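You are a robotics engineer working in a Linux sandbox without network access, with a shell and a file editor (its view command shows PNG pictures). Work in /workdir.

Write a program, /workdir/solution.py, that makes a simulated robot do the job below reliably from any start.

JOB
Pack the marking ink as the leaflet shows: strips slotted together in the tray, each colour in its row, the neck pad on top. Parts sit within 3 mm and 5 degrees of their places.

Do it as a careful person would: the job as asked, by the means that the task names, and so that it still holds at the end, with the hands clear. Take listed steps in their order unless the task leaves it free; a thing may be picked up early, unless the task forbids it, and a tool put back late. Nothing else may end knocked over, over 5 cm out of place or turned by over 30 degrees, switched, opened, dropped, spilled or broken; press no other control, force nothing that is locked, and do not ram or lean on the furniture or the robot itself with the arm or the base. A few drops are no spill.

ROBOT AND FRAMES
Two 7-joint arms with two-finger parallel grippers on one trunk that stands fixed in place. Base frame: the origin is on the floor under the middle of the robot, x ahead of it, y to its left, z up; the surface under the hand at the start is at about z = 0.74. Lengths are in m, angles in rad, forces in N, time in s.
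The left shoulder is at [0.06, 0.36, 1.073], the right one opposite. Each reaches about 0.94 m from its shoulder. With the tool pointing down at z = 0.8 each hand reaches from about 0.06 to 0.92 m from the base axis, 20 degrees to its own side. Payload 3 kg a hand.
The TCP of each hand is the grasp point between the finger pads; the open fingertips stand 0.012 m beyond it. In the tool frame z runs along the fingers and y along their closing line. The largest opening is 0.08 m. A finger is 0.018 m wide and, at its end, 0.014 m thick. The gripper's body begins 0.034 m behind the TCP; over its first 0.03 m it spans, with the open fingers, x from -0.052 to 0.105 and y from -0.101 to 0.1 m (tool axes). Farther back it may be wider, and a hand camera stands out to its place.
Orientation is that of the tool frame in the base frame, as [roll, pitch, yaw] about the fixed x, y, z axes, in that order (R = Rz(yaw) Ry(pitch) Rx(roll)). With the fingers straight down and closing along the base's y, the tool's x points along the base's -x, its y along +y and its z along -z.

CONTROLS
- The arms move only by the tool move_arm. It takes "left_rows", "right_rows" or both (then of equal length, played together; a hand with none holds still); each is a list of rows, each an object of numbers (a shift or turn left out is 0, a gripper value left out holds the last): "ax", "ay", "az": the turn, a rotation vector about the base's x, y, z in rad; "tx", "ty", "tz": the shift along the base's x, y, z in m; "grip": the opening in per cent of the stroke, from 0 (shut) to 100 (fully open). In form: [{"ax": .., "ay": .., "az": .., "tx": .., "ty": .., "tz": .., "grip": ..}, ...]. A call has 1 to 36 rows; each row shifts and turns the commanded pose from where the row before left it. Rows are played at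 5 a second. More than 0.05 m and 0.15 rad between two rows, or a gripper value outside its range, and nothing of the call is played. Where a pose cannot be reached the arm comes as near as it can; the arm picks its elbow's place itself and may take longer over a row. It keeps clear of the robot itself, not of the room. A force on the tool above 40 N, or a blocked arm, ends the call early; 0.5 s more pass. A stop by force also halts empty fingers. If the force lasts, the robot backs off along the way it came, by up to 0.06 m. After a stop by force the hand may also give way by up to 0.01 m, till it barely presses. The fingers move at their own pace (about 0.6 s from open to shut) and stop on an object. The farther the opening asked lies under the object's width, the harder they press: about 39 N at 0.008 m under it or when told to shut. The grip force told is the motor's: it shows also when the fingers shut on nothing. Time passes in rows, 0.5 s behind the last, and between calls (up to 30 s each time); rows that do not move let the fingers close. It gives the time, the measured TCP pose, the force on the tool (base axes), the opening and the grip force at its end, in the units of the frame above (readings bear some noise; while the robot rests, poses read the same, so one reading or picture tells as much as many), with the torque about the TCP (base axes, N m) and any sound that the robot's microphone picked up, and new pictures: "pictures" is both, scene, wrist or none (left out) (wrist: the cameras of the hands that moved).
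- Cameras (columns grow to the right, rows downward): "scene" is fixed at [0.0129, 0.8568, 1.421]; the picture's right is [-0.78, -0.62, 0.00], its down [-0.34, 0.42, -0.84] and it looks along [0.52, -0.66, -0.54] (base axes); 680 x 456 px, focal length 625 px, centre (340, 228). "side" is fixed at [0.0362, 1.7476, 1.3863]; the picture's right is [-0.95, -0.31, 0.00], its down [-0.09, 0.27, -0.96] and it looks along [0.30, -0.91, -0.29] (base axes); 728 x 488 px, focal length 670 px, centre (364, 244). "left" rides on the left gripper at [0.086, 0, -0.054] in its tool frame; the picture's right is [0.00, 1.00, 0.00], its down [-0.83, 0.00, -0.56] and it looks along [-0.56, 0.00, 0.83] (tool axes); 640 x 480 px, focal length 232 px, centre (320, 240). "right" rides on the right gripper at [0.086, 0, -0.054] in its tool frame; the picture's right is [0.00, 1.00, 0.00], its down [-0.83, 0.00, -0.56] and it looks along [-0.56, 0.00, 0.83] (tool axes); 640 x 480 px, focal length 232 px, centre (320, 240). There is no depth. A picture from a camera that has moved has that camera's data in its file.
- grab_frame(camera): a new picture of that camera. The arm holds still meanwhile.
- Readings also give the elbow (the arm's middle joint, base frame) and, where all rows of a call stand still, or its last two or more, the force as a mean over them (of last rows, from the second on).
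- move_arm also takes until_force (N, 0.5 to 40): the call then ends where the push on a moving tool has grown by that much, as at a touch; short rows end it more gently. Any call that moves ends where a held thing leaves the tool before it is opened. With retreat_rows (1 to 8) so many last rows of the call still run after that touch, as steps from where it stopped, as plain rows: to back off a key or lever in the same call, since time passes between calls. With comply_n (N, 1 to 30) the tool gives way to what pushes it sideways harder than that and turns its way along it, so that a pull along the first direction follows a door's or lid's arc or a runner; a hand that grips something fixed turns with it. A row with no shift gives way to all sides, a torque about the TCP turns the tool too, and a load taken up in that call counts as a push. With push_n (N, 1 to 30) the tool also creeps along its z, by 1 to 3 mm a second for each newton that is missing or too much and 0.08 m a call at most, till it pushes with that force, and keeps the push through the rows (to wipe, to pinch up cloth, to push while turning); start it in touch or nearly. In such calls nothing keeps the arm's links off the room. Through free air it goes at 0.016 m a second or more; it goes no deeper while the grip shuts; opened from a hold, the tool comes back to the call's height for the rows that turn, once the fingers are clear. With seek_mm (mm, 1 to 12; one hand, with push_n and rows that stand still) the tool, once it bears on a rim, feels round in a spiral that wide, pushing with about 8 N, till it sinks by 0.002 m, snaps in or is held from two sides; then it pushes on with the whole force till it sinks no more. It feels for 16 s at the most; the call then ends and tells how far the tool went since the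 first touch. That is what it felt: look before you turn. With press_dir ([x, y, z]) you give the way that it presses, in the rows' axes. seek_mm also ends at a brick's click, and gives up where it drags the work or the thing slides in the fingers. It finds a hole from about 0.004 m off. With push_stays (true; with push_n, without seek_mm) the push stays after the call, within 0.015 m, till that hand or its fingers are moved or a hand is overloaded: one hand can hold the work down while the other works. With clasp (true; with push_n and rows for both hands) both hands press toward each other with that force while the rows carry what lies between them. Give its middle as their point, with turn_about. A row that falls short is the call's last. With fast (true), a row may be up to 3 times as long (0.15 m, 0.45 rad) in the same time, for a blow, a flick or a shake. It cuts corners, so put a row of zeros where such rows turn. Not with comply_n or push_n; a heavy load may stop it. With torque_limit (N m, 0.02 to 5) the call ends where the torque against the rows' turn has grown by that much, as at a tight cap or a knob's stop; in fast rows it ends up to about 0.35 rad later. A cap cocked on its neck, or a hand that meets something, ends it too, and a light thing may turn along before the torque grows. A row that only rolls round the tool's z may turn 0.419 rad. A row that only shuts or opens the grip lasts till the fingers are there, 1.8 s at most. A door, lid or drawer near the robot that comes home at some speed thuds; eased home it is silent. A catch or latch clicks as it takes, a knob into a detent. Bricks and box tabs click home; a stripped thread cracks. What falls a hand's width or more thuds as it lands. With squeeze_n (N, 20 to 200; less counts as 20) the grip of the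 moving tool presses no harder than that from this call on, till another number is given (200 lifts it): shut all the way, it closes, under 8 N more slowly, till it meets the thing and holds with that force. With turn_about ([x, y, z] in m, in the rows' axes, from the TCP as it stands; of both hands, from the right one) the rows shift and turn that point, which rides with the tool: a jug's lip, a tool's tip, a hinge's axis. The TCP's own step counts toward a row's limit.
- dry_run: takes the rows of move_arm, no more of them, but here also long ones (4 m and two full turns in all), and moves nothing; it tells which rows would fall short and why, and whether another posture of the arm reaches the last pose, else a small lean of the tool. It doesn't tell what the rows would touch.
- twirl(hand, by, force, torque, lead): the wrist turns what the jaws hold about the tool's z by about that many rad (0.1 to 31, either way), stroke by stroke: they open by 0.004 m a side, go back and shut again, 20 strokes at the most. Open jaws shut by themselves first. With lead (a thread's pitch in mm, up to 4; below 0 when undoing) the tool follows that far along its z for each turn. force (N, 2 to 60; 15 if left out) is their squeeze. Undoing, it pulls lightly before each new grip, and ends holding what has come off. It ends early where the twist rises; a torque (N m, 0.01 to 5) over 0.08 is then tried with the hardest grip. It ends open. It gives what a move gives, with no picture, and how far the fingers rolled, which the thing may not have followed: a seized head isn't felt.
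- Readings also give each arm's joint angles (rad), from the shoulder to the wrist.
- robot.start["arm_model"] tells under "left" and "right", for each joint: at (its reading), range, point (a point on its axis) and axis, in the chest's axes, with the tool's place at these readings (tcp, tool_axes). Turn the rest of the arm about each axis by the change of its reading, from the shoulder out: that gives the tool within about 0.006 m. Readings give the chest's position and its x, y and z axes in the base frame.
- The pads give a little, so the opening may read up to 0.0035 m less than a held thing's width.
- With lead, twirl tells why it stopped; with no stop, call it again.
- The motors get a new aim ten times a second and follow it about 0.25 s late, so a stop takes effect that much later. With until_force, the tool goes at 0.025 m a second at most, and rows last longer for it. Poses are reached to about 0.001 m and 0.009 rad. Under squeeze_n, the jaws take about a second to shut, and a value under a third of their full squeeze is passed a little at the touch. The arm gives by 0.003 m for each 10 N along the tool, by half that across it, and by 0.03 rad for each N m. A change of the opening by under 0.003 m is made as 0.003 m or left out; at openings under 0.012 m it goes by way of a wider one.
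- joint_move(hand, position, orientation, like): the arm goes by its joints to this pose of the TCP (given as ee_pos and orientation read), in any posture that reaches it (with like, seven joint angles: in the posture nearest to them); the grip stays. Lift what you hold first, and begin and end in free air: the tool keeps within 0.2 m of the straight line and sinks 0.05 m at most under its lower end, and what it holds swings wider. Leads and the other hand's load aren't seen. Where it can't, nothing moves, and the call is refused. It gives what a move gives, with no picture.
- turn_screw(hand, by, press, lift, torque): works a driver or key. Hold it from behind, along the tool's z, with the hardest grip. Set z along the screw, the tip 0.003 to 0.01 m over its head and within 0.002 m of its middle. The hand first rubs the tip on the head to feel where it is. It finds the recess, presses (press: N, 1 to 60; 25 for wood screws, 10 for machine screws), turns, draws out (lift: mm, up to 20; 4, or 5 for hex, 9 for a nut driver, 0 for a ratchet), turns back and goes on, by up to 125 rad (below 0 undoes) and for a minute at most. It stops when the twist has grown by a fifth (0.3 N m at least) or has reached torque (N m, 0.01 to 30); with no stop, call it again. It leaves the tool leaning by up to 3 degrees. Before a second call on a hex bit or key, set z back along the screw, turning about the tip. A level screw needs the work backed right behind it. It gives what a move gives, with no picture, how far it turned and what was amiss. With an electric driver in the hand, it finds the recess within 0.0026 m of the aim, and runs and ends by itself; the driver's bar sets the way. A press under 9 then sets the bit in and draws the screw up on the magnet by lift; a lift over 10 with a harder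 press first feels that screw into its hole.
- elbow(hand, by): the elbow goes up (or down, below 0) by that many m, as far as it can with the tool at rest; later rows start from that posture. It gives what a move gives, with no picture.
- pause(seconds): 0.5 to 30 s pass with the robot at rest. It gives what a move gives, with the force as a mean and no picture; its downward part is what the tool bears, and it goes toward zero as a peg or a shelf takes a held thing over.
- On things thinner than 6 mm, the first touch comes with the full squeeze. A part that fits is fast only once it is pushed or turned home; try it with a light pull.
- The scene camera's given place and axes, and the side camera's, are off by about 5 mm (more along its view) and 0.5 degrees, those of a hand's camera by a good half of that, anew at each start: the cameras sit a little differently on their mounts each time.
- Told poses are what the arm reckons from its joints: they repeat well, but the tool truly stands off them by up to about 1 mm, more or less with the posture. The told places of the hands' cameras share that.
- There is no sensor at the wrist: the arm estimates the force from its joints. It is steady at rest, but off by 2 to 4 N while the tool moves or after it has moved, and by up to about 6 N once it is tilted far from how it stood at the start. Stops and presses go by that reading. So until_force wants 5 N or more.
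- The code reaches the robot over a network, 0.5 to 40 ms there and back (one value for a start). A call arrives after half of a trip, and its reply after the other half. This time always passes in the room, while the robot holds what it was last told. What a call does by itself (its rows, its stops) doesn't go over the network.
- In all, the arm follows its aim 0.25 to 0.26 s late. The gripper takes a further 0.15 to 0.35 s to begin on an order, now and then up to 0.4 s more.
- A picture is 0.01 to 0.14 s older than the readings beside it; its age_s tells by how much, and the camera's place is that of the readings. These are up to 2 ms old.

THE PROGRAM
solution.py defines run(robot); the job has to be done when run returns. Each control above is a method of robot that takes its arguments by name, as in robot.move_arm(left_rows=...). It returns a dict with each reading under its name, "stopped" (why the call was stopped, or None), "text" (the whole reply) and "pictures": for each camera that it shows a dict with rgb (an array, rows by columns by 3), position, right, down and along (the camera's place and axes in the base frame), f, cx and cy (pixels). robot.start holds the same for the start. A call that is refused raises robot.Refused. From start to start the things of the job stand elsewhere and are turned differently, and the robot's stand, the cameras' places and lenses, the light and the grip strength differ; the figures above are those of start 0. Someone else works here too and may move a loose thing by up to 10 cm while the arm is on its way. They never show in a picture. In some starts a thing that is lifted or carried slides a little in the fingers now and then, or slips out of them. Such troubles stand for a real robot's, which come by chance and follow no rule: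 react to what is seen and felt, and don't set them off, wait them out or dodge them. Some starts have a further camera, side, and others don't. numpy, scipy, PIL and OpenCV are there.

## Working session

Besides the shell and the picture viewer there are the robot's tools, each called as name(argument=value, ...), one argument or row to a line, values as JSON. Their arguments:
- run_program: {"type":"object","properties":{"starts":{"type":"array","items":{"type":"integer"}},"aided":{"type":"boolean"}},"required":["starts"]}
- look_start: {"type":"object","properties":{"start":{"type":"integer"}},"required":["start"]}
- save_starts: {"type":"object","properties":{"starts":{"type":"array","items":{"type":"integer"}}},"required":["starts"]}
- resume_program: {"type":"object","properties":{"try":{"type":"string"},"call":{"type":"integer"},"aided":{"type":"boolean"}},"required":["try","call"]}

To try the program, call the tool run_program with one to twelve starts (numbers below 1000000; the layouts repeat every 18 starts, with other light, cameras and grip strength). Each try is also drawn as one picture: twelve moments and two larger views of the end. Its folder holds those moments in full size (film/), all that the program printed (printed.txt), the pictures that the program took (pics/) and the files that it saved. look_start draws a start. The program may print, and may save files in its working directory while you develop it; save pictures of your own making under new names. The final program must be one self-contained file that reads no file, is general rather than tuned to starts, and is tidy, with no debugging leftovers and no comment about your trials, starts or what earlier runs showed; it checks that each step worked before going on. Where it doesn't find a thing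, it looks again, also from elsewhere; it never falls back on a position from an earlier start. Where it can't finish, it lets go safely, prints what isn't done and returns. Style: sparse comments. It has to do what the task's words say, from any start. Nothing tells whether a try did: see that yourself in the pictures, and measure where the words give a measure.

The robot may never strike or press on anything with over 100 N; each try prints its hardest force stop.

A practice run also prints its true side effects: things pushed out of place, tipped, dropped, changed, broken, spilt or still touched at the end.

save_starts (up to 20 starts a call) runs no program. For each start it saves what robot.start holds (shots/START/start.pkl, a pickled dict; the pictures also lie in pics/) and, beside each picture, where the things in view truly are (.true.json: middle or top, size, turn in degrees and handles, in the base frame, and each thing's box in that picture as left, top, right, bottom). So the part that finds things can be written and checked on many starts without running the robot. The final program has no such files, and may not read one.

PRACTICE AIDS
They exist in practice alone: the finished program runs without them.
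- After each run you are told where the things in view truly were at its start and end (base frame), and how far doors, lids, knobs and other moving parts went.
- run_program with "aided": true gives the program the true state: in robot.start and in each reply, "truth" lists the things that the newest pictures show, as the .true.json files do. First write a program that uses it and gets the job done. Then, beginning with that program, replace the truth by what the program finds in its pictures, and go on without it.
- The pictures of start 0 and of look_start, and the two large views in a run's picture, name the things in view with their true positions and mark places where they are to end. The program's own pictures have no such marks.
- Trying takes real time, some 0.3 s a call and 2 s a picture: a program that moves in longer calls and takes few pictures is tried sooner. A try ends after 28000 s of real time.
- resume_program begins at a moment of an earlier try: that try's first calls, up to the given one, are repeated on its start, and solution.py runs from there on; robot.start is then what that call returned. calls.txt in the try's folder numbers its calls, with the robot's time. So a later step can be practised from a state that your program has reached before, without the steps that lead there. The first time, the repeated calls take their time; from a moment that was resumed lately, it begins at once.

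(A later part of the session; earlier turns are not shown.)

```bash
cd /workdir && cat src/f_job.py
```

```text
# ---------------------------------------------------------------- the job

CARRY = TABLE + .12
LOOKOUTS = (
    {"left": (((.50, .40, 1.06), 0, -.3), ((.64, .14, 1.06), 0, -.2)),
     "right": (((.47, -.28, 1.06), 0, -.3), ((.68, -.16, 1.06), 0, -.2))},
    {"left": (((.66, .46, 1.06), -1.2, -.2), ((.42, .12, 1.06), -1.2, -.3)),
     "right": (((.42, -.10, 1.06), 1.2, -.3), ((.70, -.40, 1.06), 1.0, -.1))},
)
MEETING = (.46, 0, 1.02)
NUDGES = .002 * np.array([(0, 0, 0), (0, 1, 0), (0, -1, 0), (1, 0, 0), (-1, 0, 0)])
PLAY = .0023
SETBACKS = 20
Plan = collections.namedtuple("Plan", "hand thing grasp pick index put")


def carried(T, thing, grasp):
    """The tool pose over T at which the thing, held by this grasp, clears all others."""
    return moved(T, dz=max(CARRY - apply(T @ inverse(grasp.T), thing.hull)[:, 2].min(), .03))


def best_poses(hand, thing, T, grasp, opening, points):
    """Tool poses that hold the thing at T by this grasp, each with its cost, cheapest first."""
    found, rise = [], carried(T @ grasp.T, thing, grasp)[2, 3] - (T @ grasp.T)[2, 3]
    points = points[np.linalg.norm(points - T[:3, 3], axis=1) < .42]
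    for variant in thing.variants(T):
        pose = variant @ grasp.T
        cost = max(hand.strain(pose), hand.strain(moved(pose, dz=rise)))
        if cost < np.inf and (gap := clearance(pose, opening, points)) > .0015:
            found.append((cost + 1.5 * ramp(gap, .012, .0015), pose))
    return sorted(found, key=lambda option: option[0])


class Job:
    def __init__(self, robot):
        self.hands = [Hand(robot, name) for name in ("left", "right")]
        self.bench = Bench()
        self.active, self.rounds = self.hands[0], 0

    def other(self, hand):
        return self.hands[hand is self.hands[0]]

    # ---- moving about

    def route(self, hand, start, goal, thing=None, grasp=None):
        """Goals that lead from start to goal within reach and clear of all things, or None."""
        points = np.vstack([self.bench.obstacles(thing), self.other(hand).bulk])
        tree = cKDTree(points) if thing else None

        def passable(T):
            if thing and tree.query(apply(T @ inverse(grasp.T), thing.bulk))[0].min() < .01:
                return False
            return .17 < hand.stretch(T) < .714 and clearance(T, .04, points) > .006

        middle = (hand.coordinates(start) + hand.coordinates(goal)) / 2
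        inward = -np.array([np.cos(hand.bearing(middle)), np.sin(hand.bearing(middle))])
        detours = [[]] + [[moved(posed(middle), *inward * pull, rise)] for pull, rise in (
            (.07, 0), (0, .05), (.15, .03), (-.1, 0), (.08, .09), (.25, .08), (.1, .15))]
        for via in detours:
            goals = via + [goal]
            path = [T for A, B in zip([start] + via, goals) for T in hand.between(A, B, .025, .15)]
            if all(map(passable, path[1:-1])):
                return goals
        return None

    def can_go(self, hand, goal, *further):
        way = self.route(hand, hand.aim, goal, hand.load, hand.grasp)
        return bool(way) and hand.reaches(way + list(further))

    def move(self, hand, goal, **options):
        self.active, way = hand, self.route(hand, hand.aim, goal, hand.load, hand.grasp)
        if not way:
            raise Trouble("there is no clear way")
        return hand.go(*way, **options)

    def park(self, hand):
        if apart(hand.aim, hand.rest) > .01:
            self.move(hand, hand.rest, exact=False)
            hand.settle()

    def make_way(self, hand):
        self.park(self.other(hand))
        self.active = hand

    def travel(self, hand, goal, **options):
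        self.make_way(hand)
        return self.move(hand, goal, **options)

    # ---- looking

    def look_from(self, hand, T):
        return hand.unmasked(self.travel(hand, T, opening=None if hand.load else .08, look=True, exact=False))

    def look_round(self):
        self.rounds += 1
        return [self.look_from(hand, tool(*spot)) for hand in sorted(self.hands, key=lambda h: h is not self.active)
                for spot in LOOKOUTS[(self.rounds - 1) % 2][hand.name]]

    def nearest(self, xy):
        return min(self.hands, key=lambda hand: np.linalg.norm(hand.shoulder[:2] - xy))

    def look_closely(self, xy, hand):
        """Views of one spot with the wrist turned this way and that."""
        bearing, points, views = hand.bearing(xy), self.bench.obstacles(), []
        inward = -np.array([np.cos(bearing), np.sin(bearing)])
        self.make_way(hand)
        for turn, height, lean in ((1.4, .26, 0), (.7, .2, 0), (0, .21, -.25), (-.7, .2, 0), (-1.6, .26, 0)):
            z, yaw = TABLE + height + .04 * bool(hand.load), bearing + hand.side * turn
            poses = (tool((*(xy + inward * pull), z), yaw, lean) for pull in np.r_[.02:.5:.01, 0:-.2:-.01])
            T = next((T for T in poses if .25 < hand.stretch(T) < .69 and clearance(T, .08, points) > .029), None)
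            if T is not None and self.can_go(hand, T):
                views.append(self.look_from(hand, T))
        return views

    def look_about(self, xy):
        """Views of one spot from above and aslant from all sides."""
        hand, points = self.nearest(xy), self.bench.obstacles()
        views = self.look_closely(xy, hand)
        for x, y, z in lathe([(.18, TABLE + .21)], 6):
            poses = [tool((xy[0] + x, xy[1] + y, z), np.arctan2(y, x) + turn) for turn in (-1.8, 1.8)]
            T = min(poses, key=hand.strain)
            if hand.strain(T) < 1.2 and clearance(T, .08, points) > .029 and self.can_go(hand, T):
                views.append(self.look_from(hand, T))
        return views

    def survey(self, mishap):
        """Find all things anew, looking closer and from elsewhere for as long as something is amiss."""
        bench, views, visited = self.bench, self.look_round(), []
        former = bench.scattered
        for _ in range(7):
            complete = bench.take_stock(views, [thing for thing in former if thing not in bench.scattered])
            spots = [stray.middle[:2] for stray in bench.strays]
            if not complete:
                spots += [mishap] + [thing.middle[:2] for thing in former if bench.missing(thing.name) and all(
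                    apart(thing.T, other.T) > .02 for other in bench.scattered)] + [bench.tray.xy]
            spots = [spot for spot in spots if all(np.linalg.norm(spot - other) > .12 for other in visited)]
            if complete and not spots:
                return
            visited += spots[:1]
            views += self.look_about(spots[0]) if spots else self.look_round()
        raise Stuck("not all parts can be found")

    def calibrate(self, hand, lookouts):
        """Learn the seat of the hand's camera from near and far views of the tray."""
        tray = self.bench.tray
        views, hand.mount.T, hand.mount.swell = self.look_closely(tray.xy, hand), np.eye(4), 0.0
        match = fit(tray, views, tray.T, reaches=(16, 12, 8, 5, 3, 2, 2, 2), mount=hand.mount)
        if match.share < .7 or match.clash > .05:
            hand.mount.T, hand.mount.swell = np.eye(4), 0.0
            raise Trouble("the views of the tray disagree")
        far = [view for view in lookouts if view.mount is hand.mount]
        tray.T = fit(tray, views + far, match.T, reaches=(4, 3, 2, 2), mount=hand.mount).T
        return views

    def prepare(self):
        self.bench = bench = Bench()
        views = self.look_round()
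        for thing in (bench.tray, bench.leaflet):
            thing.T = next(iter(search(thing, views, bench.area, 1)), None)
            if thing.T is None:
                raise Trouble(f"the {thing.name} is not in sight")
        for hand in sorted(self.hands, key=lambda h: h is not self.active):
            views += self.calibrate(hand, views)
        bench.find_worktop(views)
        if not bench.take_stock(views) and not bench.take_stock(views := self.look_round() + self.look_round()):
            raise Trouble("not all parts can be found")
        bench.lay_out(bench.read_leaflet(views))

    # ---- planning

    def put_poses(self, hand, thing, T, grasp, points):
        if grasp.use != "pack" and (grasp.use != "stand" or self.bench.tray.covers(T[:3, 3])):
            return []
        return best_poses(hand, thing, T, grasp, grasp.narrow, points)[:2]

    def plans(self, things, targets):
        """Ways to take one of the things and set it down at one of the targets (None: only to take it),
        the cheapest first."""
        options = []
        around = [self.bench.obstacles(thing) for thing in things]
        everything = around[0] if len(things) == 1 else self.bench.obstacles()
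        for grasp, hand in itertools.product(things[0].grasps, self.hands):
            if len(options) >= 8 and grasp.cost > sorted(cost for cost, _ in options)[7]:
                continue
            starts = [(*start, thing) for thing, points in zip(things, around)
                      for start in best_poses(hand, thing, thing.T, grasp, grasp.wide, points)[:2]]
            ends = [(0, None, None)] if targets is None else [
                (*end, index) for index, T in enumerate(targets if starts else ())
                for end in self.put_poses(hand, things[0], T, grasp, everything)]
            base = grasp.cost + .2 * (hand is not self.active)
            options += [(base + a + b, Plan(hand, thing, grasp, pick, index, put))
                        for (a, pick, thing), (b, put, index) in itertools.product(starts, ends)]
        return [plan for _, plan in sorted(options, key=lambda option: option[0])]

    def choose(self, things, targets=None, later=()):
        """The first plan that the arm can follow. A grasp that can't put the thing down has to allow passing it on."""
        plans = (plan for plan in self.plans(things, targets) if plan.grasp.use in ("pack", "stand")
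                 or self.meetings(plan.hand, plan.thing, plan.grasp, later, .014))
        for plan in itertools.islice(plans, 12):
            hand, thing, grasp, pick, _, put = plan
            self.make_way(hand)
            over = carried(pick, thing, grasp)
            onward = [] if put is None else self.route(hand, over, carried(put, thing, grasp), thing, grasp)
            if onward is not None and self.can_go(hand, over, pick, over, *onward, *[put][:len(onward)]):
                return plan
        return None

    def can_take(self, thing, points=None):
        points = self.bench.obstacles(thing) if points is None else points
        return any(best_poses(hand, thing, thing.T, grasp, grasp.wide, points)
                   for grasp in thing.grasps for hand in self.hands)

    def rests(self, thing, targets=()):
        """Poses at which the thing can be put down, such that a hand can bring it on to the targets."""
        bench = self.bench
        spots = bench.rack.vacant if isinstance(thing, Strip) else bench.free_spots(thing.room, thing)
        return list(itertools.islice((T for T in spots[:24] if not targets or self.plans([thing.at(T)], targets)), 6))

    def meetings(self, giver, thing, held, targets, gap):
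        """Grasps for the other hand, each with a pose in the air at which to pass it the load. They are those
        that serve for a target, or else those that leave room for the giver to take it back by one that does."""
        taker, points = self.other(giver), self.bench.obstacles(thing)
        turns = thing.variants(np.eye(4))[::len(thing.turns) // 8 or 1]

        def grasps(hand=None):
            return [grasp._replace(T=turn @ grasp.T) for grasp in thing.grasps if grasp.use != "lift" and (
                not hand or any(self.put_poses(hand, thing, T, grasp, points) for T in targets)) for turn in turns]

        options = [grasp for grasp in grasps(taker) if room_for(held, grasp, gap)]
        if not options:
            last = grasps(giver)
            options = [grasp for grasp in grasps() if room_for(held, grasp, gap)
                       and (not last or any(room_for(grasp, other) for other in last))]
        found = []
        for grasp in sorted(options, key=lambda grasp: grasp.cost)[:32]:
            A, B = held.T, grasp.T
            axes = [5 * (backed(A, .2) - backed(B, .2))[:3, 3], (A + B)[:3, 2]]
            facing = Rotation.align_vectors([(0, giver.side, 0), (0, 0, -1)], axes)[0].as_rotvec()
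            poses = [frame(MEETING, turn) @ frame(turn=facing) @ frame(-(A + B)[:3, 3] / 2)
                     for turn in grid((0, -.3, .3), (0, -.3), (0, -.5, .5, -1, 1))]
            costs = [grasp.cost + giver.strain(T @ A) + taker.strain(T @ B) + 2 * abs(((T @ A) - (T @ B))[0, 2])
                     for T in poses]
            found.append((min(costs), grasp, poses[np.argmin(costs)]))
        return [(grasp, T) for cost, grasp, T in sorted(found, key=lambda option: option[0]) if cost < np.inf]

    # ---- handling

    def pick(self, plan):
        bench, (hand, thing, grasp, pose) = self.bench, plan[:4]
        seen = bench.rack if thing in bench.rack.strips else thing
        link, fallen_card = inverse(seen.T) @ pose, thing.astray and thing.tint == "card"
        view = self.travel(hand, carried(pose, thing, grasp), opening=grasp.wide, look=True)
        # A single view places a fallen card less well than the many that found it.
        bench.refresh(copy.copy(seen) if fallen_card else seen, view, .02 if fallen_card else .01)
        pose = seen.T @ link
        deeper = .008 if grasp.use == "lift" else 0
        touched = hand.feel(backed(pose, .03)) if thing.astray else hand.go(backed(pose, .03))
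        if touched or hand.feel(backed(pose, -deeper), look=True) > deeper + .002:
            raise Trouble(f"something is in the way at the {thing.name}")
        if not thing.astray:
            match = fit(seen, [hand.view()], seen.T)
            if match.share < .25 or apart(match.T, seen.T) > .006:
                raise Trouble(f"the {seen.name} has moved")
        hand.seize(thing, grasp, pose)
        bench.held = thing
        bench.remove(thing)
        hand.go(carried(hand.aim, thing, hand.grasp))

    def hand_over(self, giver, targets):
        thing, taker = giver.load, self.other(giver)
        for grasp, T in self.meetings(giver, thing, giver.grasp, targets, .01)[:10]:
            self.make_way(giver)
            if self.can_go(giver, T @ giver.grasp.T):
                views, pose = [self.move(giver, T @ giver.grasp.T, look=True)], T @ grasp.T
                if self.can_go(taker, backed(pose, .06), pose):
                    break
        else:
            raise Trouble(f"the {thing.name} can't be passed to the other hand")
        for side in (-.07, .07):
            lookout = pose @ frame((0, side, -.07))
            if clearance(lookout, .08, giver.bulk) > .012 and self.can_go(taker, lookout):
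                views.append(self.move(taker, lookout, opening=.08, look=True))
        opening = grasp.wide + .008
        views.append(self.move(taker, backed(pose, .06), opening=opening, look=True))
< truncated lines 285-329 >
...ef put(self, hand, T, anchor=None):
        """Carry the load to the pose T, which moves with the anchor; let it down, let go and look."""
        bench, thing = self.bench, hand.load
        if thing.tint == "card":
            thing.astray = False
        view = self.travel(hand, self.viewpoint(hand, T), look=True)
        self.check_grasp(hand, view)
        if anchor:
            at = inverse(anchor.T) @ T
            bench.refresh(anchor, hand.unmasked(view), .01)
            T = anchor.T @ at
        pose = T @ hand.grasp.T
        over = carried(pose, thing, hand.grasp)
        via = [over] if apart(over, hand.aim) > .006 else []
        hand.go(*via, moved(pose, dz=thing.entry + .018))
        for nudge in NUDGES:
            if nudge.any():
                hand.go(moved(hand.aim, dz=.008), moved(pose, *T[:3, :3] @ nudge + (0, 0, early + .005)))
            early = hand.feel(moved(pose, *T[:3, :3] @ nudge - (0, 0, .003)))
            if early < thing.leeway - .013 * nudge.any():
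                break
        else:
            # A strip that has caught swings in the fingers; the other hand has to take it afresh.
            hand.grasp = hand.grasp._replace(use="hold" if isinstance(thing, Strip) else hand.grasp.use)
            raise Trouble(f"the {thing.name} does not go down to its place")
        hand.grip(hand.grasp.narrow)
        hand.load, bench.held, thing.T = None, None, T
        if early > .01 and anchor and thing is not bench.pad:
            self.press_home(hand, thing, pose, early)
        return hand.go(over, look=True)

    @staticmethod
    def press_home(hand, thing, pose, early):
        """A part that touched too soon has slid in the fingers or is stuck; a press on its top tells which."""
        touch = moved(pose, dz=thing.body[:, 2].max() - apply(pose, grid((-.009, .009), [0], [.012]))[:, 2].min())
        hand.go(moved(touch, dz=early + .015))
        hand.grip(0)
        if hand.feel(moved(touch, dz=-.003), force=12) > .007:
            raise Trouble(f"the {thing.name} is stuck above its place")

    def bring(self, targets):
        """Pass the load between the hands till one can set it down at a target, the first ones preferred.
        Gives that hand, the target's index and the load's pose there."""
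        for _ in range(4):
            hand = next(hand for hand in self.hands if hand.load)
            thing, grasp = hand.load, hand.grasp
            self.make_way(hand)
            for index, T in enumerate(targets):
                for _, pose in self.put_poses(hand, thing, T, grasp, self.bench.obstacles()):
                    if self.can_go(hand, carried(pose, thing, grasp), pose):
                        return hand, index, pose @ inverse(grasp.T)
            self.hand_over(hand, targets)
        raise Trouble(f"the {thing.name} can't be set down")

    def set_down(self, hand, T):
        thing = hand.load
        self.put(hand, T, self.bench.rack if isinstance(thing, Strip) else None)
        self.bench.rest(thing)

    def seated(self, hand, place, thing, view):
        bench = self.bench
        if thing is bench.pad:
            views = self.look_about(bench.tray.xy)
            base = fit(bench.tray, [v.behind([thing.body]) for v in views], bench.tray.T)
            top = fit(thing, views, thing.T, reaches=(8, 5, 3, 2, 2))
            if not (base.good and top.good):
                raise Trouble("the neck pad does not show on the tray")
            bench.tray.T, thing.T = base.T, top.T
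            return apart(top.T, base.T @ place.at) < .002
        bench.refresh(bench.tray, view, .015)
        T = bench.tray.T @ place.at
        return shows_strip([view], thing, T) if isinstance(thing, Strip) else shows_cap([view], thing, T)

    def inspect(self):
        """Measure the packed bottles; one that stands off its place counts as loose again. Tells if none does."""
        bench = self.bench
        views = self.look_closely(bench.tray.xy, self.nearest(bench.tray.xy))
        if not bench.locate(bench.tray, views):
            raise Trouble("the tray is not in sight")
        for place in (place for place in bench.places if isinstance(place.part, Bottle)):
            T = bench.tray.T @ place.at
            match = match_in_cell(views, place.part, T)
            off = apart(match.T, T) if match else 0
            if off > PLAY and place.redone < 2 and self.plans([place.part], [T]):
                bench.scattered.append(place.part.at(match.T))
                place.part, place.redone = None, place.redone + 1
            elif off > .003:
                print(f"A {place.name} stays {1000 * off:.1f} mm off its place.")
        return not bench.strays

    def next_things(self, name):
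        """Things of which one is to be moved now: a fallen one that may be in the way, else the parts that are due."""
        bench = self.bench
        due = [thing for thing in bench.loose if thing.name == name]
        for thing in bench.strays:
            if thing.tint == "card" or thing.middle[2] > TABLE + .025:
                on_tray = cKDTree(bench.tray.body).query(thing.body)[0].min() < .01 or bench.tray.covers(thing.middle)
                others = [other for other in due if other is not thing]
                if on_tray or not any(map(self.can_take, others)) or self.can_take(thing):
                    return [thing]
        return due

    def step(self, places):
        """Bring one part to one of these places, or a step nearer to that; tells whether it is packed."""
        bench = self.bench
        things = self.next_things(places[0].name)
        targets = [bench.tray.T @ place.at for place in places if place.name == things[0].name]
        if plan := self.choose(things, targets):
            self.pick(plan)
            hand, index, T = plan.hand, plan.index, plan.put @ inverse(plan.grasp.T)
        elif plan := self.choose(things, later=targets):
            rests = self.rests(plan.thing, targets)
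            self.pick(plan)
            hand, index, T = self.bring(targets + rests)
        else:
            self.make_room(things[0])
            return False
        if index >= len(targets):
            self.set_down(hand, T)
            return False
        view = self.put(hand, T, bench.tray)
        if not self.seated(hand, places[index], plan.thing, view):
            raise Trouble(f"the {plan.thing.name} does not sit right")
        places[index].part = plan.thing
        for stray in [thing for thing in bench.strays if thing.tint == "card"][:1]:
            self.survey(stray.middle[:2])
        return True

    # ---- things that no hand can take where they are

    def make_room(self, thing):
        """Move something out of the way, or drag the thing to where it can be taken."""
        bench = self.bench
        movable = [other for other in bench.loose if other is not thing and not isinstance(other, Strip)]
        gaps = [np.linalg.norm(other.middle - thing.middle) for other in movable]
        near = [movable[k] for k in np.argsort(gaps) if gaps[k] < .2]
        blockers = [other for k, other in enumerate(near, 1) if self.can_take(thing, bench.obstacles(thing, *near[:k]))]
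        if not (any(self.set_aside(other, thing) for other in blockers[:1]) or self.drag(thing, 0)
                or any(self.set_aside(other, thing) for other in near[:3]) or self.drag(thing, .4)):
            raise Stuck(f"no hand can take the {thing.name}")

    def set_aside(self, other, thing):
        spots = self.bench.free_spots(other.room, other)
        for T in [T for T in spots if np.linalg.norm(T[:3, 3] - thing.middle) > .18 + other.room][:20]:
            if plan := self.choose([other], [T]):
                self.pick(plan)
                self.set_down(plan.hand, plan.put @ inverse(plan.grasp.T))
                return True
        return False

    def shifts(self, thing, points, rubbing):
        """Shifts that bring a fallen thing to where it can be taken; that part of it may rub on other things."""
        up, height, _, drawn, pushed = thing.lying()
        level = Rotation.align_vectors([(0, 0, 1)], [up])[0].as_rotvec()
        T = frame((*thing.middle[:2], TABLE + height), level) @ frame(-thing.middle) @ thing.T
        area = apply(T, thing.bulk)
        props = cKDTree(area[:, :2]).query(points[:, :2])[0] < .012
        others = cKDTree(points[~props & (points[:, 2] < TABLE + .08), :2])
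        options = []
        for shift in (length * way for length in np.arange(.04, .28, .03) for way in drawn + pushed):
            swept = area + np.linspace(0, 1, 24)[:, None, None] * shift
            rubbed = np.mean(others.query(swept[..., :2])[0].min(0) < .008)
            if rubbed <= rubbing and self.bench.on_worktop(area + shift).all():
                options.append((rubbed, shift))
        return (shift for _, shift in sorted(options, key=lambda option: option[0])
                if all(self.can_take(thing.at(moved(T, *part * shift)), points) for part in (.8, 1)))

    @staticmethod
    def strokes(thing, shift):
        """Where the fingertips begin in order to shift the thing, their way, and the hand's method for it."""
        up, height, spots, _, pushed = thing.lying()
        if any(way @ unit(shift) > .9 for way in pushed):
            behind = spots.mean(0) - .043 * unit(shift)
            return [((*behind[:2], TABLE + z), shift + .011 * unit(shift), Hand.push) for z in (.012, .022, .028)]
        spots = sorted(spots, key=lambda spot: spot[2] - .3 * spot @ unit(shift))
        return [(spot + up * height, shift + (0, 0, TABLE + height - spot[2]), Hand.wipe) for spot in spots]

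    def drag(self, thing, rubbing):
        """Move a fallen thing with the shut fingers to where it can be taken."""
        if not thing.astray or thing is self.bench.pad:
            return False
        points = self.bench.obstacles(thing)
        for shift in itertools.islice(self.shifts(thing, points, rubbing), 12):
            for (tip, way, method), lean, hand, yaw in itertools.product(
                    self.strokes(thing, shift), (0, -.4, .4, .8), self.hands, np.radians(np.arange(0, 360, 30))):
                start = backed(tool(tip, yaw, lean), .012 + .009 * abs(lean))
                end = moved(start, *way)
                path = [moved(start, dz=CARRY - tip[2]), start, end, moved(end, dz=CARRY - tip[2] - way[2])]
                if max(map(hand.strain, path)) < 2.2 and all(
                        clearance(pose, 0, points) > .002 for pose in [start] + hand.between(start, end, .015)):
                    self.make_way(hand)
                    if self.can_go(hand, *path):
                        self.move(hand, path[0], opening=0)
                        method(hand, start, way * (1, 1, 0))
                        hand.go(moved(hand.aim, dz=path[3][2, 3] - hand.aim[2, 3]), exact=False)
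                        self.survey((thing.middle + shift)[:2])
                        return True
        return False

    # ---- setbacks

    def withdraw(self):
        """Draw the working hand back and up, with its load if it still has it."""
        bench, hand = self.bench, self.active
        for each in self.hands:
            each.load = each.load if each.holding else None
        bench.held = self.hands[0].load or self.hands[1].load
        if hand.load:
            rise = carried(hand.aim, hand.load, hand.grasp)[2, 3] - hand.aim[2, 3]
        else:
            if hand.reply[hand.name + "_grip_force"] > 5:
                hand.grip(min(hand.opening + .013, .08))
            if clearance(hand.aim, hand.opening, np.vstack([bench.obstacles(), self.other(hand).bulk])) < .02:
                hand.go(backed(hand.aim, .03), exact=False)
            rise = CARRY + .088 - hand.aim[2, 3]
        if rise > .031:
            hand.go(moved(hand.aim, dz=rise), exact=False)

    def put_back(self):
        if self.bench.held:
            hand, _, T = self.bring(self.rests(self.bench.held))
            self.set_down(hand, T)

    def lay_down(self):
        """Lower the load onto free table however it sits in the fingers, and tell where."""
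        for hand in (hand for hand in self.hands if hand.load):
            thing, grasp = hand.load, hand.grasp
            self.make_way(hand)
            for spot in (T[:3, 3] for room in (.13, .1, .07, .04) for T in self.bench.free_spots(room)[:12]):
                T = tool(spot, hand.bearing(spot))
                low = moved(T, dz=max(TABLE - apply(T @ inverse(grasp.T), thing.bulk)[:, 2].min(), .014))
                if self.can_go(hand, over := carried(low, thing, grasp), low):
                    self.move(hand, over)
                    hand.feel(low)
                    hand.grip(grasp.wide)
                    hand.load = self.bench.held = None
                    hand.go(over)
                    return spot[:2]
            raise Stuck(f"there is no room for the {thing.name}")
        return None

    def work(self):
        setbacks = lost = 0
        while True:
            try:
                if lost:
                    spot = self.active.T[:2, 3]
                    self.active.shunned.append(self.active.T)
                    self.withdraw()
                    if lost > 2 and self.bench.held:
                        spot = self.lay_down()
                if not self.bench.stages:
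                    self.prepare()
                elif lost:
                    self.survey(spot)
                    self.put_back()
                lost = 0
                stage = next((stage for stage in self.bench.stages if not all(place.part for place in stage)), None)
                if not stage:
                    return
                if stage is self.bench.stages[-1] and not self.bench.strays and not self.inspect():
                    continue
                setbacks += 1
                if self.step([place for place in stage if not place.part]):
                    setbacks, self.hands[0].shunned, self.hands[1].shunned = 0, [], []
                if setbacks > SETBACKS:
                    raise Trouble(f"the {stage[0].name} can't be brought to its place")
            except Trouble as trouble:
                setbacks, lost = setbacks + (6 if isinstance(trouble, Stuck) else 2), lost + 1
                if setbacks > SETBACKS:
                    raise

    def finish(self):
        """Leave with empty hands, whatever came before."""
        for action in (self.withdraw, self.put_back, self.lay_down, *(lambda h=h: self.park(h) for h in self.hands)):
            try:
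                action()
            except Trouble as trouble:
                print("While clearing the hands:", trouble)


def run(robot):
    job = Job(robot)
    try:
        job.work()
    except Trouble as trouble:
        left = collections.Counter(PARTS) - collections.Counter(part.name for part in job.bench.packed)
        print(f"Stopped, since {trouble}. Not packed:", ", ".join(f"{count} x {name}" for name, count in left.items()))
    job.finish()
```

```bash
cd /workdir && sed -n 283,331p src/f_job.py; cat src/a_geom.py
```

```text
        opening = grasp.wide + .008
        views.append(self.move(taker, backed(pose, .06), opening=opening, look=True))
        model = copy.copy(thing)
        if thing.tint == "card":
            model.astray = True
        swung = [giver.T @ frame(turn=(0, angle, 0)) @ inverse(giver.grasp.T) for angle in np.linspace(-.6, .6, 7)]
        match = max((fit(model, views, T, (.005, .002, .005, .1, .15, .05), giver.T, (24, 16, 10, 6, 3, 2, 2))
                     for T in swung), key=lambda match: match.merit)
        if not (giver.holding and match.good):
            raise Trouble(f"the {thing.name} does not show in the fingers")
        giver.grasp, pose = giver.grasp._replace(T=inverse(match.T) @ giver.T), match.T @ grasp.T
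        if not room_for(giver.grasp, grasp, .004):
            return
        taker.go(backed(pose, .03))
        if taker.feel(pose) > .002:
            raise Trouble(f"something is in the way at the {thing.name}")
        taker.seize(thing, grasp, pose)
        self.active, giver.load = giver, None
        giver.grip(min(giver.grasp.wide + .008, .08))
        giver.go(backed(giver.aim, .06))
        self.make_way(taker)

    def check_grasp(self, hand, view):
        """Measure how the load now sits in the fingers."""
        thing, T = hand.load, view.tool @ inverse(hand.grasp.T)
        if not hand.holding:
            raise Trouble(f"the {thing.name} has left the hand")
        if isinstance(thing, Strip):
            view = view.behind([other.body for other in self.bench.things()])
            match = fit(thing, [view], T, (.002, .001, 0, 0, 0, .005), view.tool, (20, 10, 5, 3))
            T = T @ frame(((inverse(T) @ match.T)[0, 3], 0, 0))
        elif isinstance(thing, Pad):
            match = fit(thing, [view], T, (.003, .002, .002, .01, .02, .01), view.tool)
            T = match.T if match.good else T
        hand.grasp = hand.grasp._replace(T=inverse(T) @ view.tool)

    def viewpoint(self, hand, T):
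        """From where to look at the load and its place: a little aside, where the load would hide too much."""
        over = carried(T @ hand.grasp.T, hand.load, hand.grasp)
        aside = {Pad: -.06 * T[:3, 0], Strip: .045 * over[:3, 0] * (1, 1, 0)}.get(type(hand.load), np.zeros(3))
        for part in (1, .6, .3):
            there = moved(over, *aside * part)
            if hand.stretch(there) < .711 and clearance(there, .04, self.bench.obstacles()) > .01:
                return there
        return over

    def put(self, hand, T, anchor=None):
        """Carry the load to the pose T, which moves with the anchor; let it down, let go and look."""
        bench, thing = self.bench, hand.load
"""Pack the marking ink: divider strips, bottles by colour, neck pad. Sees with the wrist cameras only."""
import collections
import contextlib
import copy
import itertools

import cv2
import numpy as np
from scipy import ndimage
from scipy.spatial import Delaunay, cKDTree
from scipy.spatial.transform import Rotation

TABLE = 0.74
PITCH = 0.047
RIM = 0.07
STRIP_HEIGHT = 0.066
BOTTLE_HEIGHT = 0.096
INKS = ("black", "blue", "red", "green")
PARTS = {"long strip": 2, "short strip": 3, **{ink + " bottle": 3 for ink in INKS}, "neck pad": 1}
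DOWN = np.diag([-1.0, 1.0, -1.0, 1.0])


class Trouble(Exception):
    """A step did not work; it may be tried again."""


class Stuck(Trouble):
    """No way to go on is known."""


# ---------------------------------------------------------------- geometry

def wrap(angle):
    return (angle + np.pi) % (2 * np.pi) - np.pi


def ramp(x, zero, one):
    return np.clip((x - zero) / (one - zero), 0, 1)


def frame(position=(0, 0, 0), turn=(0, 0, 0)):
    T = np.eye(4)
    T[:3, :3] = Rotation.from_rotvec(turn).as_matrix()
    T[:3, 3] = position
    return T


def flat(x, y, z, yaw=0.0):
    return frame((x, y, z), (0, 0, yaw))


def tool(position, yaw=0.0, lean=0.0):
    """Fingers down; at yaw 0 the camera is on the robot's side, and lean tips the fingers away from it."""
    return flat(*position, yaw) @ frame(turn=(0, -lean, 0)) @ DOWN


def posed(coordinates):
    """The tool pose from its position, its tilt about the base's x and y, and its yaw."""
    x, y, z, about_x, about_y, yaw = coordinates
    return frame((x, y, z), (about_x, about_y, 0)) @ flat(0, 0, 0, yaw) @ DOWN


def moved(T, dx=0.0, dy=0.0, dz=0.0):
    return frame((dx, dy, dz)) @ T


def backed(T, distance):
    return T @ frame((0, 0, -distance))


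def apply(T, points):
    return np.asarray(points) @ T[:3, :3].T + T[:3, 3]


def inverse(T):
    return np.linalg.inv(T)


def twist(T):
    return np.r_[T[:3, 3], Rotation.from_matrix(T[:3, :3]).as_rotvec()]


def heading(T):
    return np.arctan2(T[1, 0], T[0, 0])


def apart(A, B):
    return np.linalg.norm(A[:3, 3] - B[:3, 3])


def unit(vector):
    return vector / max(np.linalg.norm(vector), 1e-9)


def grid(xs, ys, zs):
    return np.array(list(itertools.product(xs, ys, zs)), float)


def lathe(profile, count=24):
    a = np.linspace(0, 2 * np.pi, count, endpoint=False)
    return np.vstack([np.c_[r * np.cos(a), r * np.sin(a), np.full(count, z)] for r, z in profile])


def border(hx, hy, z, step):
    xs, ys = (np.linspace(-h, h, int(2 * h / step) + 2) for h in (hx, hy))
    return np.vstack([grid(xs, (-hy, hy), [z]), grid((-hx, hx), ys[1:-1], [z])])
```

```bash
cd /workdir && cat rp.py; cat summ.sh; cat src/z_debug.py | head -175
```

```text
import pickle,cv2,numpy as np,re
from core import *
from mont import mont
from t10 import draw
def read(d):
    out=[]
    with open(f'runs/{d}/log.pkl','rb') as f:
        while True:
            try: out.append(pickle.load(f))
            except EOFError: break
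    return out
def decode(r):
    if isinstance(r,dict) and r.get('pictures'):
        r=dict(r); r['pictures']={k:{**p,'rgb':cv2.imdecode(p['rgb'],1)} for k,p in r['pictures'].items()}
    return r
class Run:
    def __init__(s,d):
        s.d=d; s.log=read(d); s.txt=open(f'runs/{d}/dbg.txt').read(); s.M={'left':Mount(),'right':Mount()}
        for h,v,sw in re.findall(r'calibrate (\w+) \[(.*)\] (\S+)',s.txt):
            x=np.array(list(map(float,v.split())))/1000; s.M[h].T=frame(x[:3],x[3:]); s.M[h].swell=float(sw)
    def hand(s,n):
        name,kw,r=s.log[n]; return kw.get('camera') or ('left' if 'left_rows' in kw else 'right')
    def view(s,n,h=None):
        h=h or s.hand(n); pic=decode(s.log[n][2])['pictures'][h]
        while not isinstance(s.log[n][2],dict) or h+'_ee_pos' not in s.log[n][2]: n-=1
        r=s.log[n][2]; T=frame(r[h+'_ee_pos']); T[:3,:3]=Rotation.from_euler('xyz',r[h+'_orientation']).as_matrix()
        return View(pic,s.M[h],T,r[h+'_grip_width'])
    def pics(s,a,b): return [n for n in range(a,min(b,len(s.log))) if isinstance(s.log[n][2],dict) and s.log[n][2].get('pictures')]
    def truth(s,n,name=''):
        while not (isinstance(s.log[n][2],dict) and s.log[n][2].get('truth')): n-=1
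        return [t for t in s.log[n][2]['truth'] if name in t['name']]
def img(v,t=''):
    im=np.clip(np.maximum(v.rgb[...,::-1],0)**.8*210,0,255).astype(np.uint8).copy(); cv2.putText(im,str(t),(5,470),0,.7,(0,255,255),2); return im
if __name__=='__main__':
    import sys
    R=Run(sys.argv[1]); ns=R.pics(int(sys.argv[2]),int(sys.argv[3])+1)
    mont([img(R.view(n),n) for n in ns],min(3,len(ns)),'v/a.png')
#!/bin/bash
for d in runs/$1_start${4:-*}; do echo "--- $d $(tail -1 $d/dbg.txt | cut -c1-100) $(cat $d/printed.txt | head -1 | cut -c1-70)"; grep -E "TROUBLE|seated.*False|RELAY|HANDOVER|SHOVE|stop:|sound|odd|Error|refused" $d/dbg.txt | grep -v "forced drop\|thud" | sed "s/!! TROUBLE/!!/; s/   sound //; s/ survey odd://; s/hand_over HANDOVER from/HO/; s/ moved \[[^]]*\]//; s/set_down //; s/['()]//g; s/, / /g" | cut -c1-${2:-130} | head -${3:-8}; done


# ==== development only ====
import pickle as _pickle, traceback as _tb, time as _time
_TXT = [None]
def _say(*a):
    print(*a, file=_TXT[0], flush=True)
def _p(T):
    return 'None' if T is None else '(%.4f,%.4f,%.4f,%.1f)' % (*T[:3, 3], np.degrees(heading(T)))
class _Rec:
    def __init__(s, robot):
        s.robot, s.start, s.Refused = robot, robot.start, robot.Refused
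        s.f = open('log.pkl', 'wb'); s.n = 0; s.clock = 0; s.truth = robot.start.get('truth')
        s.dump('start', {}, robot.start)
    def dump(s, name, kw, r):
        if isinstance(r, dict):
            r = dict(r)
            if r.get('pictures'):
                r['pictures'] = {k: {**p, 'rgb': cv2.imencode('.png', np.asarray(p['rgb']), [cv2.IMWRITE_PNG_COMPRESSION, 1])[1]} for k, p in r['pictures'].items()}
        _pickle.dump((name, kw, r), s.f); s.f.flush()
    def __getattr__(s, name):
        def call(**kw):
            s.n += 1; s.last = name
            try:
                r = getattr(s.robot, name)(**kw)
            except s.Refused as e:
                s.dump(name, kw, str(e)); _say('   refused', name, str(e)[:200]); raise
            s.dump(name, kw, r); s.clock = r.get('clock', s.clock); s.truth = r.get('truth') or s.truth
            if name == 'dry_run' and 'every row is in reach' not in r['text']: _say('   dry:', r['text'][:200])
            if r.get('stopped') and "row's line" not in r['stopped']: _say('   stop:', s.n, s.clock, r['stopped'][:100])
            for w in ('thud', 'click', 'crack'):
                if w in r.get('text', ''): _say('   sound', s.n, w)
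            return r
        return call
def _wrap(cls, name, show):
    f = getattr(cls, name)
    def g(self, *a, **k):
        try:
            r = f(self, *a, **k)
        except Trouble as e:
            if not getattr(e, 'told', 0): _say('!! TROUBLE', _R[0].n, _R[0].clock, name, e); e.told = 1
            raise
        t = show(self, r, *a, **k)
        if t: _say('%d %.0fs %s %s' % (_R[0].n, _R[0].clock, name, t))
        return r
    setattr(cls, name, g)
_R = [None]
def _m(m): return 'none' if not m else 's%.2f c%.2f h%d' % (m.share, m.clash, m.hits)
def _v(x): return '[' + ' '.join('%.1f' % (1000 * a) for a in x) + ']'
def _held(job, hand):
    tr = [t for t in _R[0].truth or [] if t['name'].split()[0] == hand.load.name.split()[0]]
    T = hand.T @ inverse(hand.grasp.T); c = apply(T, [0, 0, .048 if 'bottle' in hand.load.name else .033])
    t = min(tr, key=lambda t: np.linalg.norm(t['centre'] - c), default=None)
    return '' if not t or np.linalg.norm(t['centre'] - c) > .05 else ' true %s tilt %s' % (_v((t['centre'] - c) @ hand.T[:3, :3]), t['tilt'])
_LAST = [None, None]
_fit = fit
def fit(thing, views, T, *a, **k):
    _LAST[0] = _fit(thing, views, T, *a, **k); _LAST[1] = T
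    return _LAST[0]
def _b(b): return '%s%.3f,%.3f' % (b.name[:3], *b.middle[:2]) + ('' if not b.astray else '!z%.3f,t%.0f,h%.0f' % (b.middle[2], np.degrees(np.arccos(min(b.T[2, 2], 1))), np.degrees(np.arctan2(b.T[1, 2], b.T[0, 2]))))
_wrap(Bench, 'locate', lambda s, r, thing, views, *a: '%s %s %s' % (thing.name, _p(thing.T), _m(r)))
_refresh = Bench.refresh
def _refresh2(s, thing, view, within):
    try: _refresh(s, thing, view, within)
    finally: _say('%d %.0fs refresh %s %s %s d%.1f' % (_R[0].n, _R[0].clock, thing.name, _p(_LAST[0].T), _m(_LAST[0]), 1000 * apart(_LAST[0].T, _LAST[1])))
Bench.refresh = _refresh2
_wrap(Job, 'calibrate', lambda s, r, hand, far: '%s %s %.2f' % (hand.name, _v(twist(hand.mount.T)), hand.mount.swell))
_wrap(Bench, 'take_stock', lambda s, r, *v: '%s %s' % (r, ' '.join(map(_b, s.strays))))
_wrap(Bench, 'read_leaflet', lambda s, r, v: str(r))
_wrap(Job, 'choose', lambda s, r, *a, **k: None if not r else '== %s %s grasp %.2f lean %.2f/%.2f roll %.2f pick %.3f put %.3f' % (r.hand.name, r.thing.name, r.grasp.cost / 2, -np.arcsin(r.pick[2, 0]), -np.arcsin((r.pick if r.put is None else r.put)[2, 0]), r.pick[2, 1], r.hand.stretch(r.pick), 0 if r.put is None else r.hand.stretch(r.put)))
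_wrap(Job, 'check_grasp', lambda s, r, hand, view: '%s %s %s' % (hand.load.name, _m(_LAST[0]), _v(twist(inverse(view.tool) @ _LAST[0].T @ inverse(_LAST[1]) @ view.tool))) + ' w%.1f' % (hand.opening * 1000) + _held(s, hand))
_wrap(Job, 'seated', lambda s, r, hand, place, thing, view: '%s %s' % (place.name, r) + (' %s %s' % (_v(twist(inverse(s.bench.tray.T) @ thing.like(thing.T, s.bench.tray.T))), _m(_LAST[0])) if thing is s.bench.pad else ''))
_wrap(Hand, 'feel', lambda s, r, *a, **k: '%.1f F%s' % (r * 1000, s.reply[s.name + '_contact_force']))
_wrap(Job, 'set_down', lambda s, r, hand, T: 'RELAY %s' % _p(T))
_wrap(Job, 'make_room', lambda s, r, thing: 'RELAY room for %s' % _b(thing))
_wrap(Job, 'hand_over', lambda s, r, giver, t: 'HANDOVER postponed' if giver.load else 'HANDOVER from %s %s moved %s cost %.1f' % (giver.name, _m(_LAST[0]), _v(twist(inverse(_LAST[1]) @ _LAST[0].T)), s.other(giver).grasp.cost) + _held(s, s.other(giver)))
_wrap(Job, 'drag', lambda s, r, *a, **k: 'SHOVE %s %s %s' % (r, a[1:], k) if r else '')
_wrap(Job, 'survey', lambda s, r, spot: 'odd: ' + str([(t['name'][:5], t['centre'], t['yaw'], t['tilt']) for t in _R[0].truth or [] if t['tilt'] > 2]) + ' seen ' + ' '.join(map(_b, s.bench.strays)) + (' pad ' + _p(s.bench.pad.T) if len(s.bench.packed) == 17 else ''))
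_wrap(Job, 'lay_down', lambda s, r: '' if r is None else 'RELAY laid down at %s' % r)
_wrap(Hand, 'settle', lambda s, r: 'UNWOUND' if _R[0].last == 'joint_move' else '')
for _n in ('step', 'prepare', 'withdraw', 'put_back'): _wrap(Job, _n, lambda *a, **k: None)
_run = run
def run(robot, out='dbg.txt', rec=_Rec):
    _TXT[0] = open(out, 'w'); _R[0] = rec(robot)
    try:
        _run(_R[0])
    except Exception:
        _say(_tb.format_exc()); raise
    _say('END', _R[0].n, _R[0].clock)

# forced drops for stress tests: _DROPS = {kind: chance}
_DROPS, _MAX, _UPTO, _SKIP = {}, 3, 99, ()
_RNG, _COUNT, _WHEN, _FRESH = [None], [0], [0], [True]
_pick, _go, _step = Job.pick, Hand.go, Job.step
def _pick2(job, plan):
    if _RNG[0] is None: _RNG[0] = np.random.default_rng(int(np.asarray(_R[0].start['pictures']['left']['rgb']).sum()))
    _WHEN[0] = 0
    if (_FRESH[0] or plan.thing.name == 'neck pad') and _COUNT[0] < _MAX and _RNG[0].random() < _DROPS.get(plan.thing.name.split()[1], 0) and not job.bench.strays:
        _WHEN[0] = 1 if _RNG[0].random() < .55 else 2
    _FRESH[0] = False
    if _FORCE[0] and _WHEN[0] and 'bottle' in plan.thing.name:
        _WHEN[0] = 0; _pick(job, plan); hand = plan.hand; _COUNT[0] += 1
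        spot = next(T for T in job.bench.free_spots(.11) + job.bench.free_spots(.07) if hand.strain(tool(T[:3, 3] + (0, 0, .15))) < 1)
        job.move(hand, tool(spot[:3, 3] + (0, 0, .15), hand.coordinates(hand.aim)[5], .5)); hand.grip(.05)
        _say('   sound FORCED DROP', _R[0].n); raise Trouble('forced drop')
    return _pick(job, plan)
def _go2(hand, *goals, **k):
    if hand.load and _WHEN[0]:
        _WHEN[0] -= 1
        if not _WHEN[0]:
            _COUNT[0] += 1
            poses = [hand.aim]
            for goal in goals: poses += hand.between(poses[-1], goal) + [goal]
            rows = hand.rows(poses)[:33]; j = int(min(len(rows) - 1, 10) * _RNG[0].random()); rows[j]['grip'] = hand.grasp.width / .0008 + 20
            _say('   sound FORCED DROP', _R[0].n, hand.load.name, j, len(rows))
            hand.send(rows[:j + 3]); hand.aim = hand.T
            raise Trouble('forced drop')
    return _go(hand, *goals, **k)
def _step2(job, places):
    if len(job.bench.packed) >= _UPTO:
        job.bench.stages = [s for s in job.bench.stages if all(p.part for p in s)]; return True
    r = _step(job, places)
    _FRESH[0] = _FRESH[0] or r
    return r
Job.pick, Hand.go, Job.step = _pick2, _go2, _step2

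# force a push or a wipe on a lying bottle, once for each bottle
_FORCE = [None]
_choose = Job.choose
def _choose2(job, things, targets=None, **k):
    if _FORCE[0] and len(things) and any(t.astray for t in things) and not getattr(job, 'forced', 0) == _COUNT[0]:
        job.forced = _COUNT[0]; st = next(t for t in things if t.astray); ly = Bottle.lying
        Bottle.lying = lambda s: (*ly(s)[:3], *([[], ly(s)[4]] if _COUNT[0] % 2 else [ly(s)[3], []]))
        _say('   sound FORCE MOVE', _COUNT[0] % 2, _b(st))
        try: r = job.drag(st, 0)
        finally: Bottle.lying = ly
        if r: raise Trouble('forced drop')
    return _choose(job, things, targets, **k)
Job.choose = _choose2
for _n in ('push', 'wipe'): _wrap(Hand, _n, lambda s, r, start, way: 'SHOVE way %s' % _v(way))

_SLIDE = [0]
_seize = Hand.seize
def _seize2(hand, thing, grasp, pose):
    if _SLIDE[0] and not thing.astray and not any(h is not hand and h.load for h in _JOB[0].hands) and _RNG[0].random() < _SLIDE[0] and len(_SLIDE) < 4:
        d = .004 if thing.name == 'neck pad' else _RNG[0].uniform(.007, .013); _SLIDE.append(1)
        _say('   sound FORCED SLIDE', _R[0].n, thing.name, '%.1f' % (d * 1000))
        _go(hand, moved(hand.aim, dz=d)); pose = moved(pose, dz=d)
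    return _seize(hand, thing, grasp, pose)
Hand.seize = _seize2
_JOB = [None]; _init = Job.__init__
def _init2(job, robot): _init(job, robot); _JOB[0] = job
Job.__init__ = _init2
_wrap(Job, 'put', lambda *a, **k: None)

# forced errors of the tray's pose before a put
_BIAS = [0]
_refresh3 = Bench.refresh
def _refresh4(s, thing, view, within):
    _refresh3(s, thing, view, within)
    if _BIAS[0] and thing is s.tray and s.held and len(_BIAS) < 5 and _RNG[0].random() < _BIAS[0]:
        a = _RNG[0].uniform(0, 6.28); _BIAS.append(1); thing.T = thing.T @ flat(.0038 * np.cos(a), .0038 * np.sin(a), 0)
        _say('   sound FORCED BIAS', _R[0].n, s.held.name, '%.0f' % np.degrees(a))
Bench.refresh = _refresh4

_in_cell = match_in_cell
def match_in_cell(views, bottle, T):
    m = _in_cell(views, bottle, T); s = _JOB[0].bench
    if bottle in s.packed:
        tr = _R[0].truth or []; tray = [t for t in tr if 'tray' in t['name']]
        bs = [t for t in tr if 'ink bottle' in t['name'] and np.hypot(*(t['centre'][:2] - T[:2, 3])) < .01]
        true = _v(((np.array(bs[0]['centre']) - tray[0]['centre']) @ T[:3, :3] - (inverse(s.tray.T) @ T)[:3, 3])[:2]) if bs and tray else '[]'
        _say('   measure', bottle.name[:3], _m(m), _v((inverse(T) @ m.T)[:2, 3]) if m else '[]', true, len(views))
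    return m
_wrap(Job, 'inspect', lambda s, r: '' if r else 'sound RESEAT ' + ' '.join(map(_b, s.bench.strays)))
```

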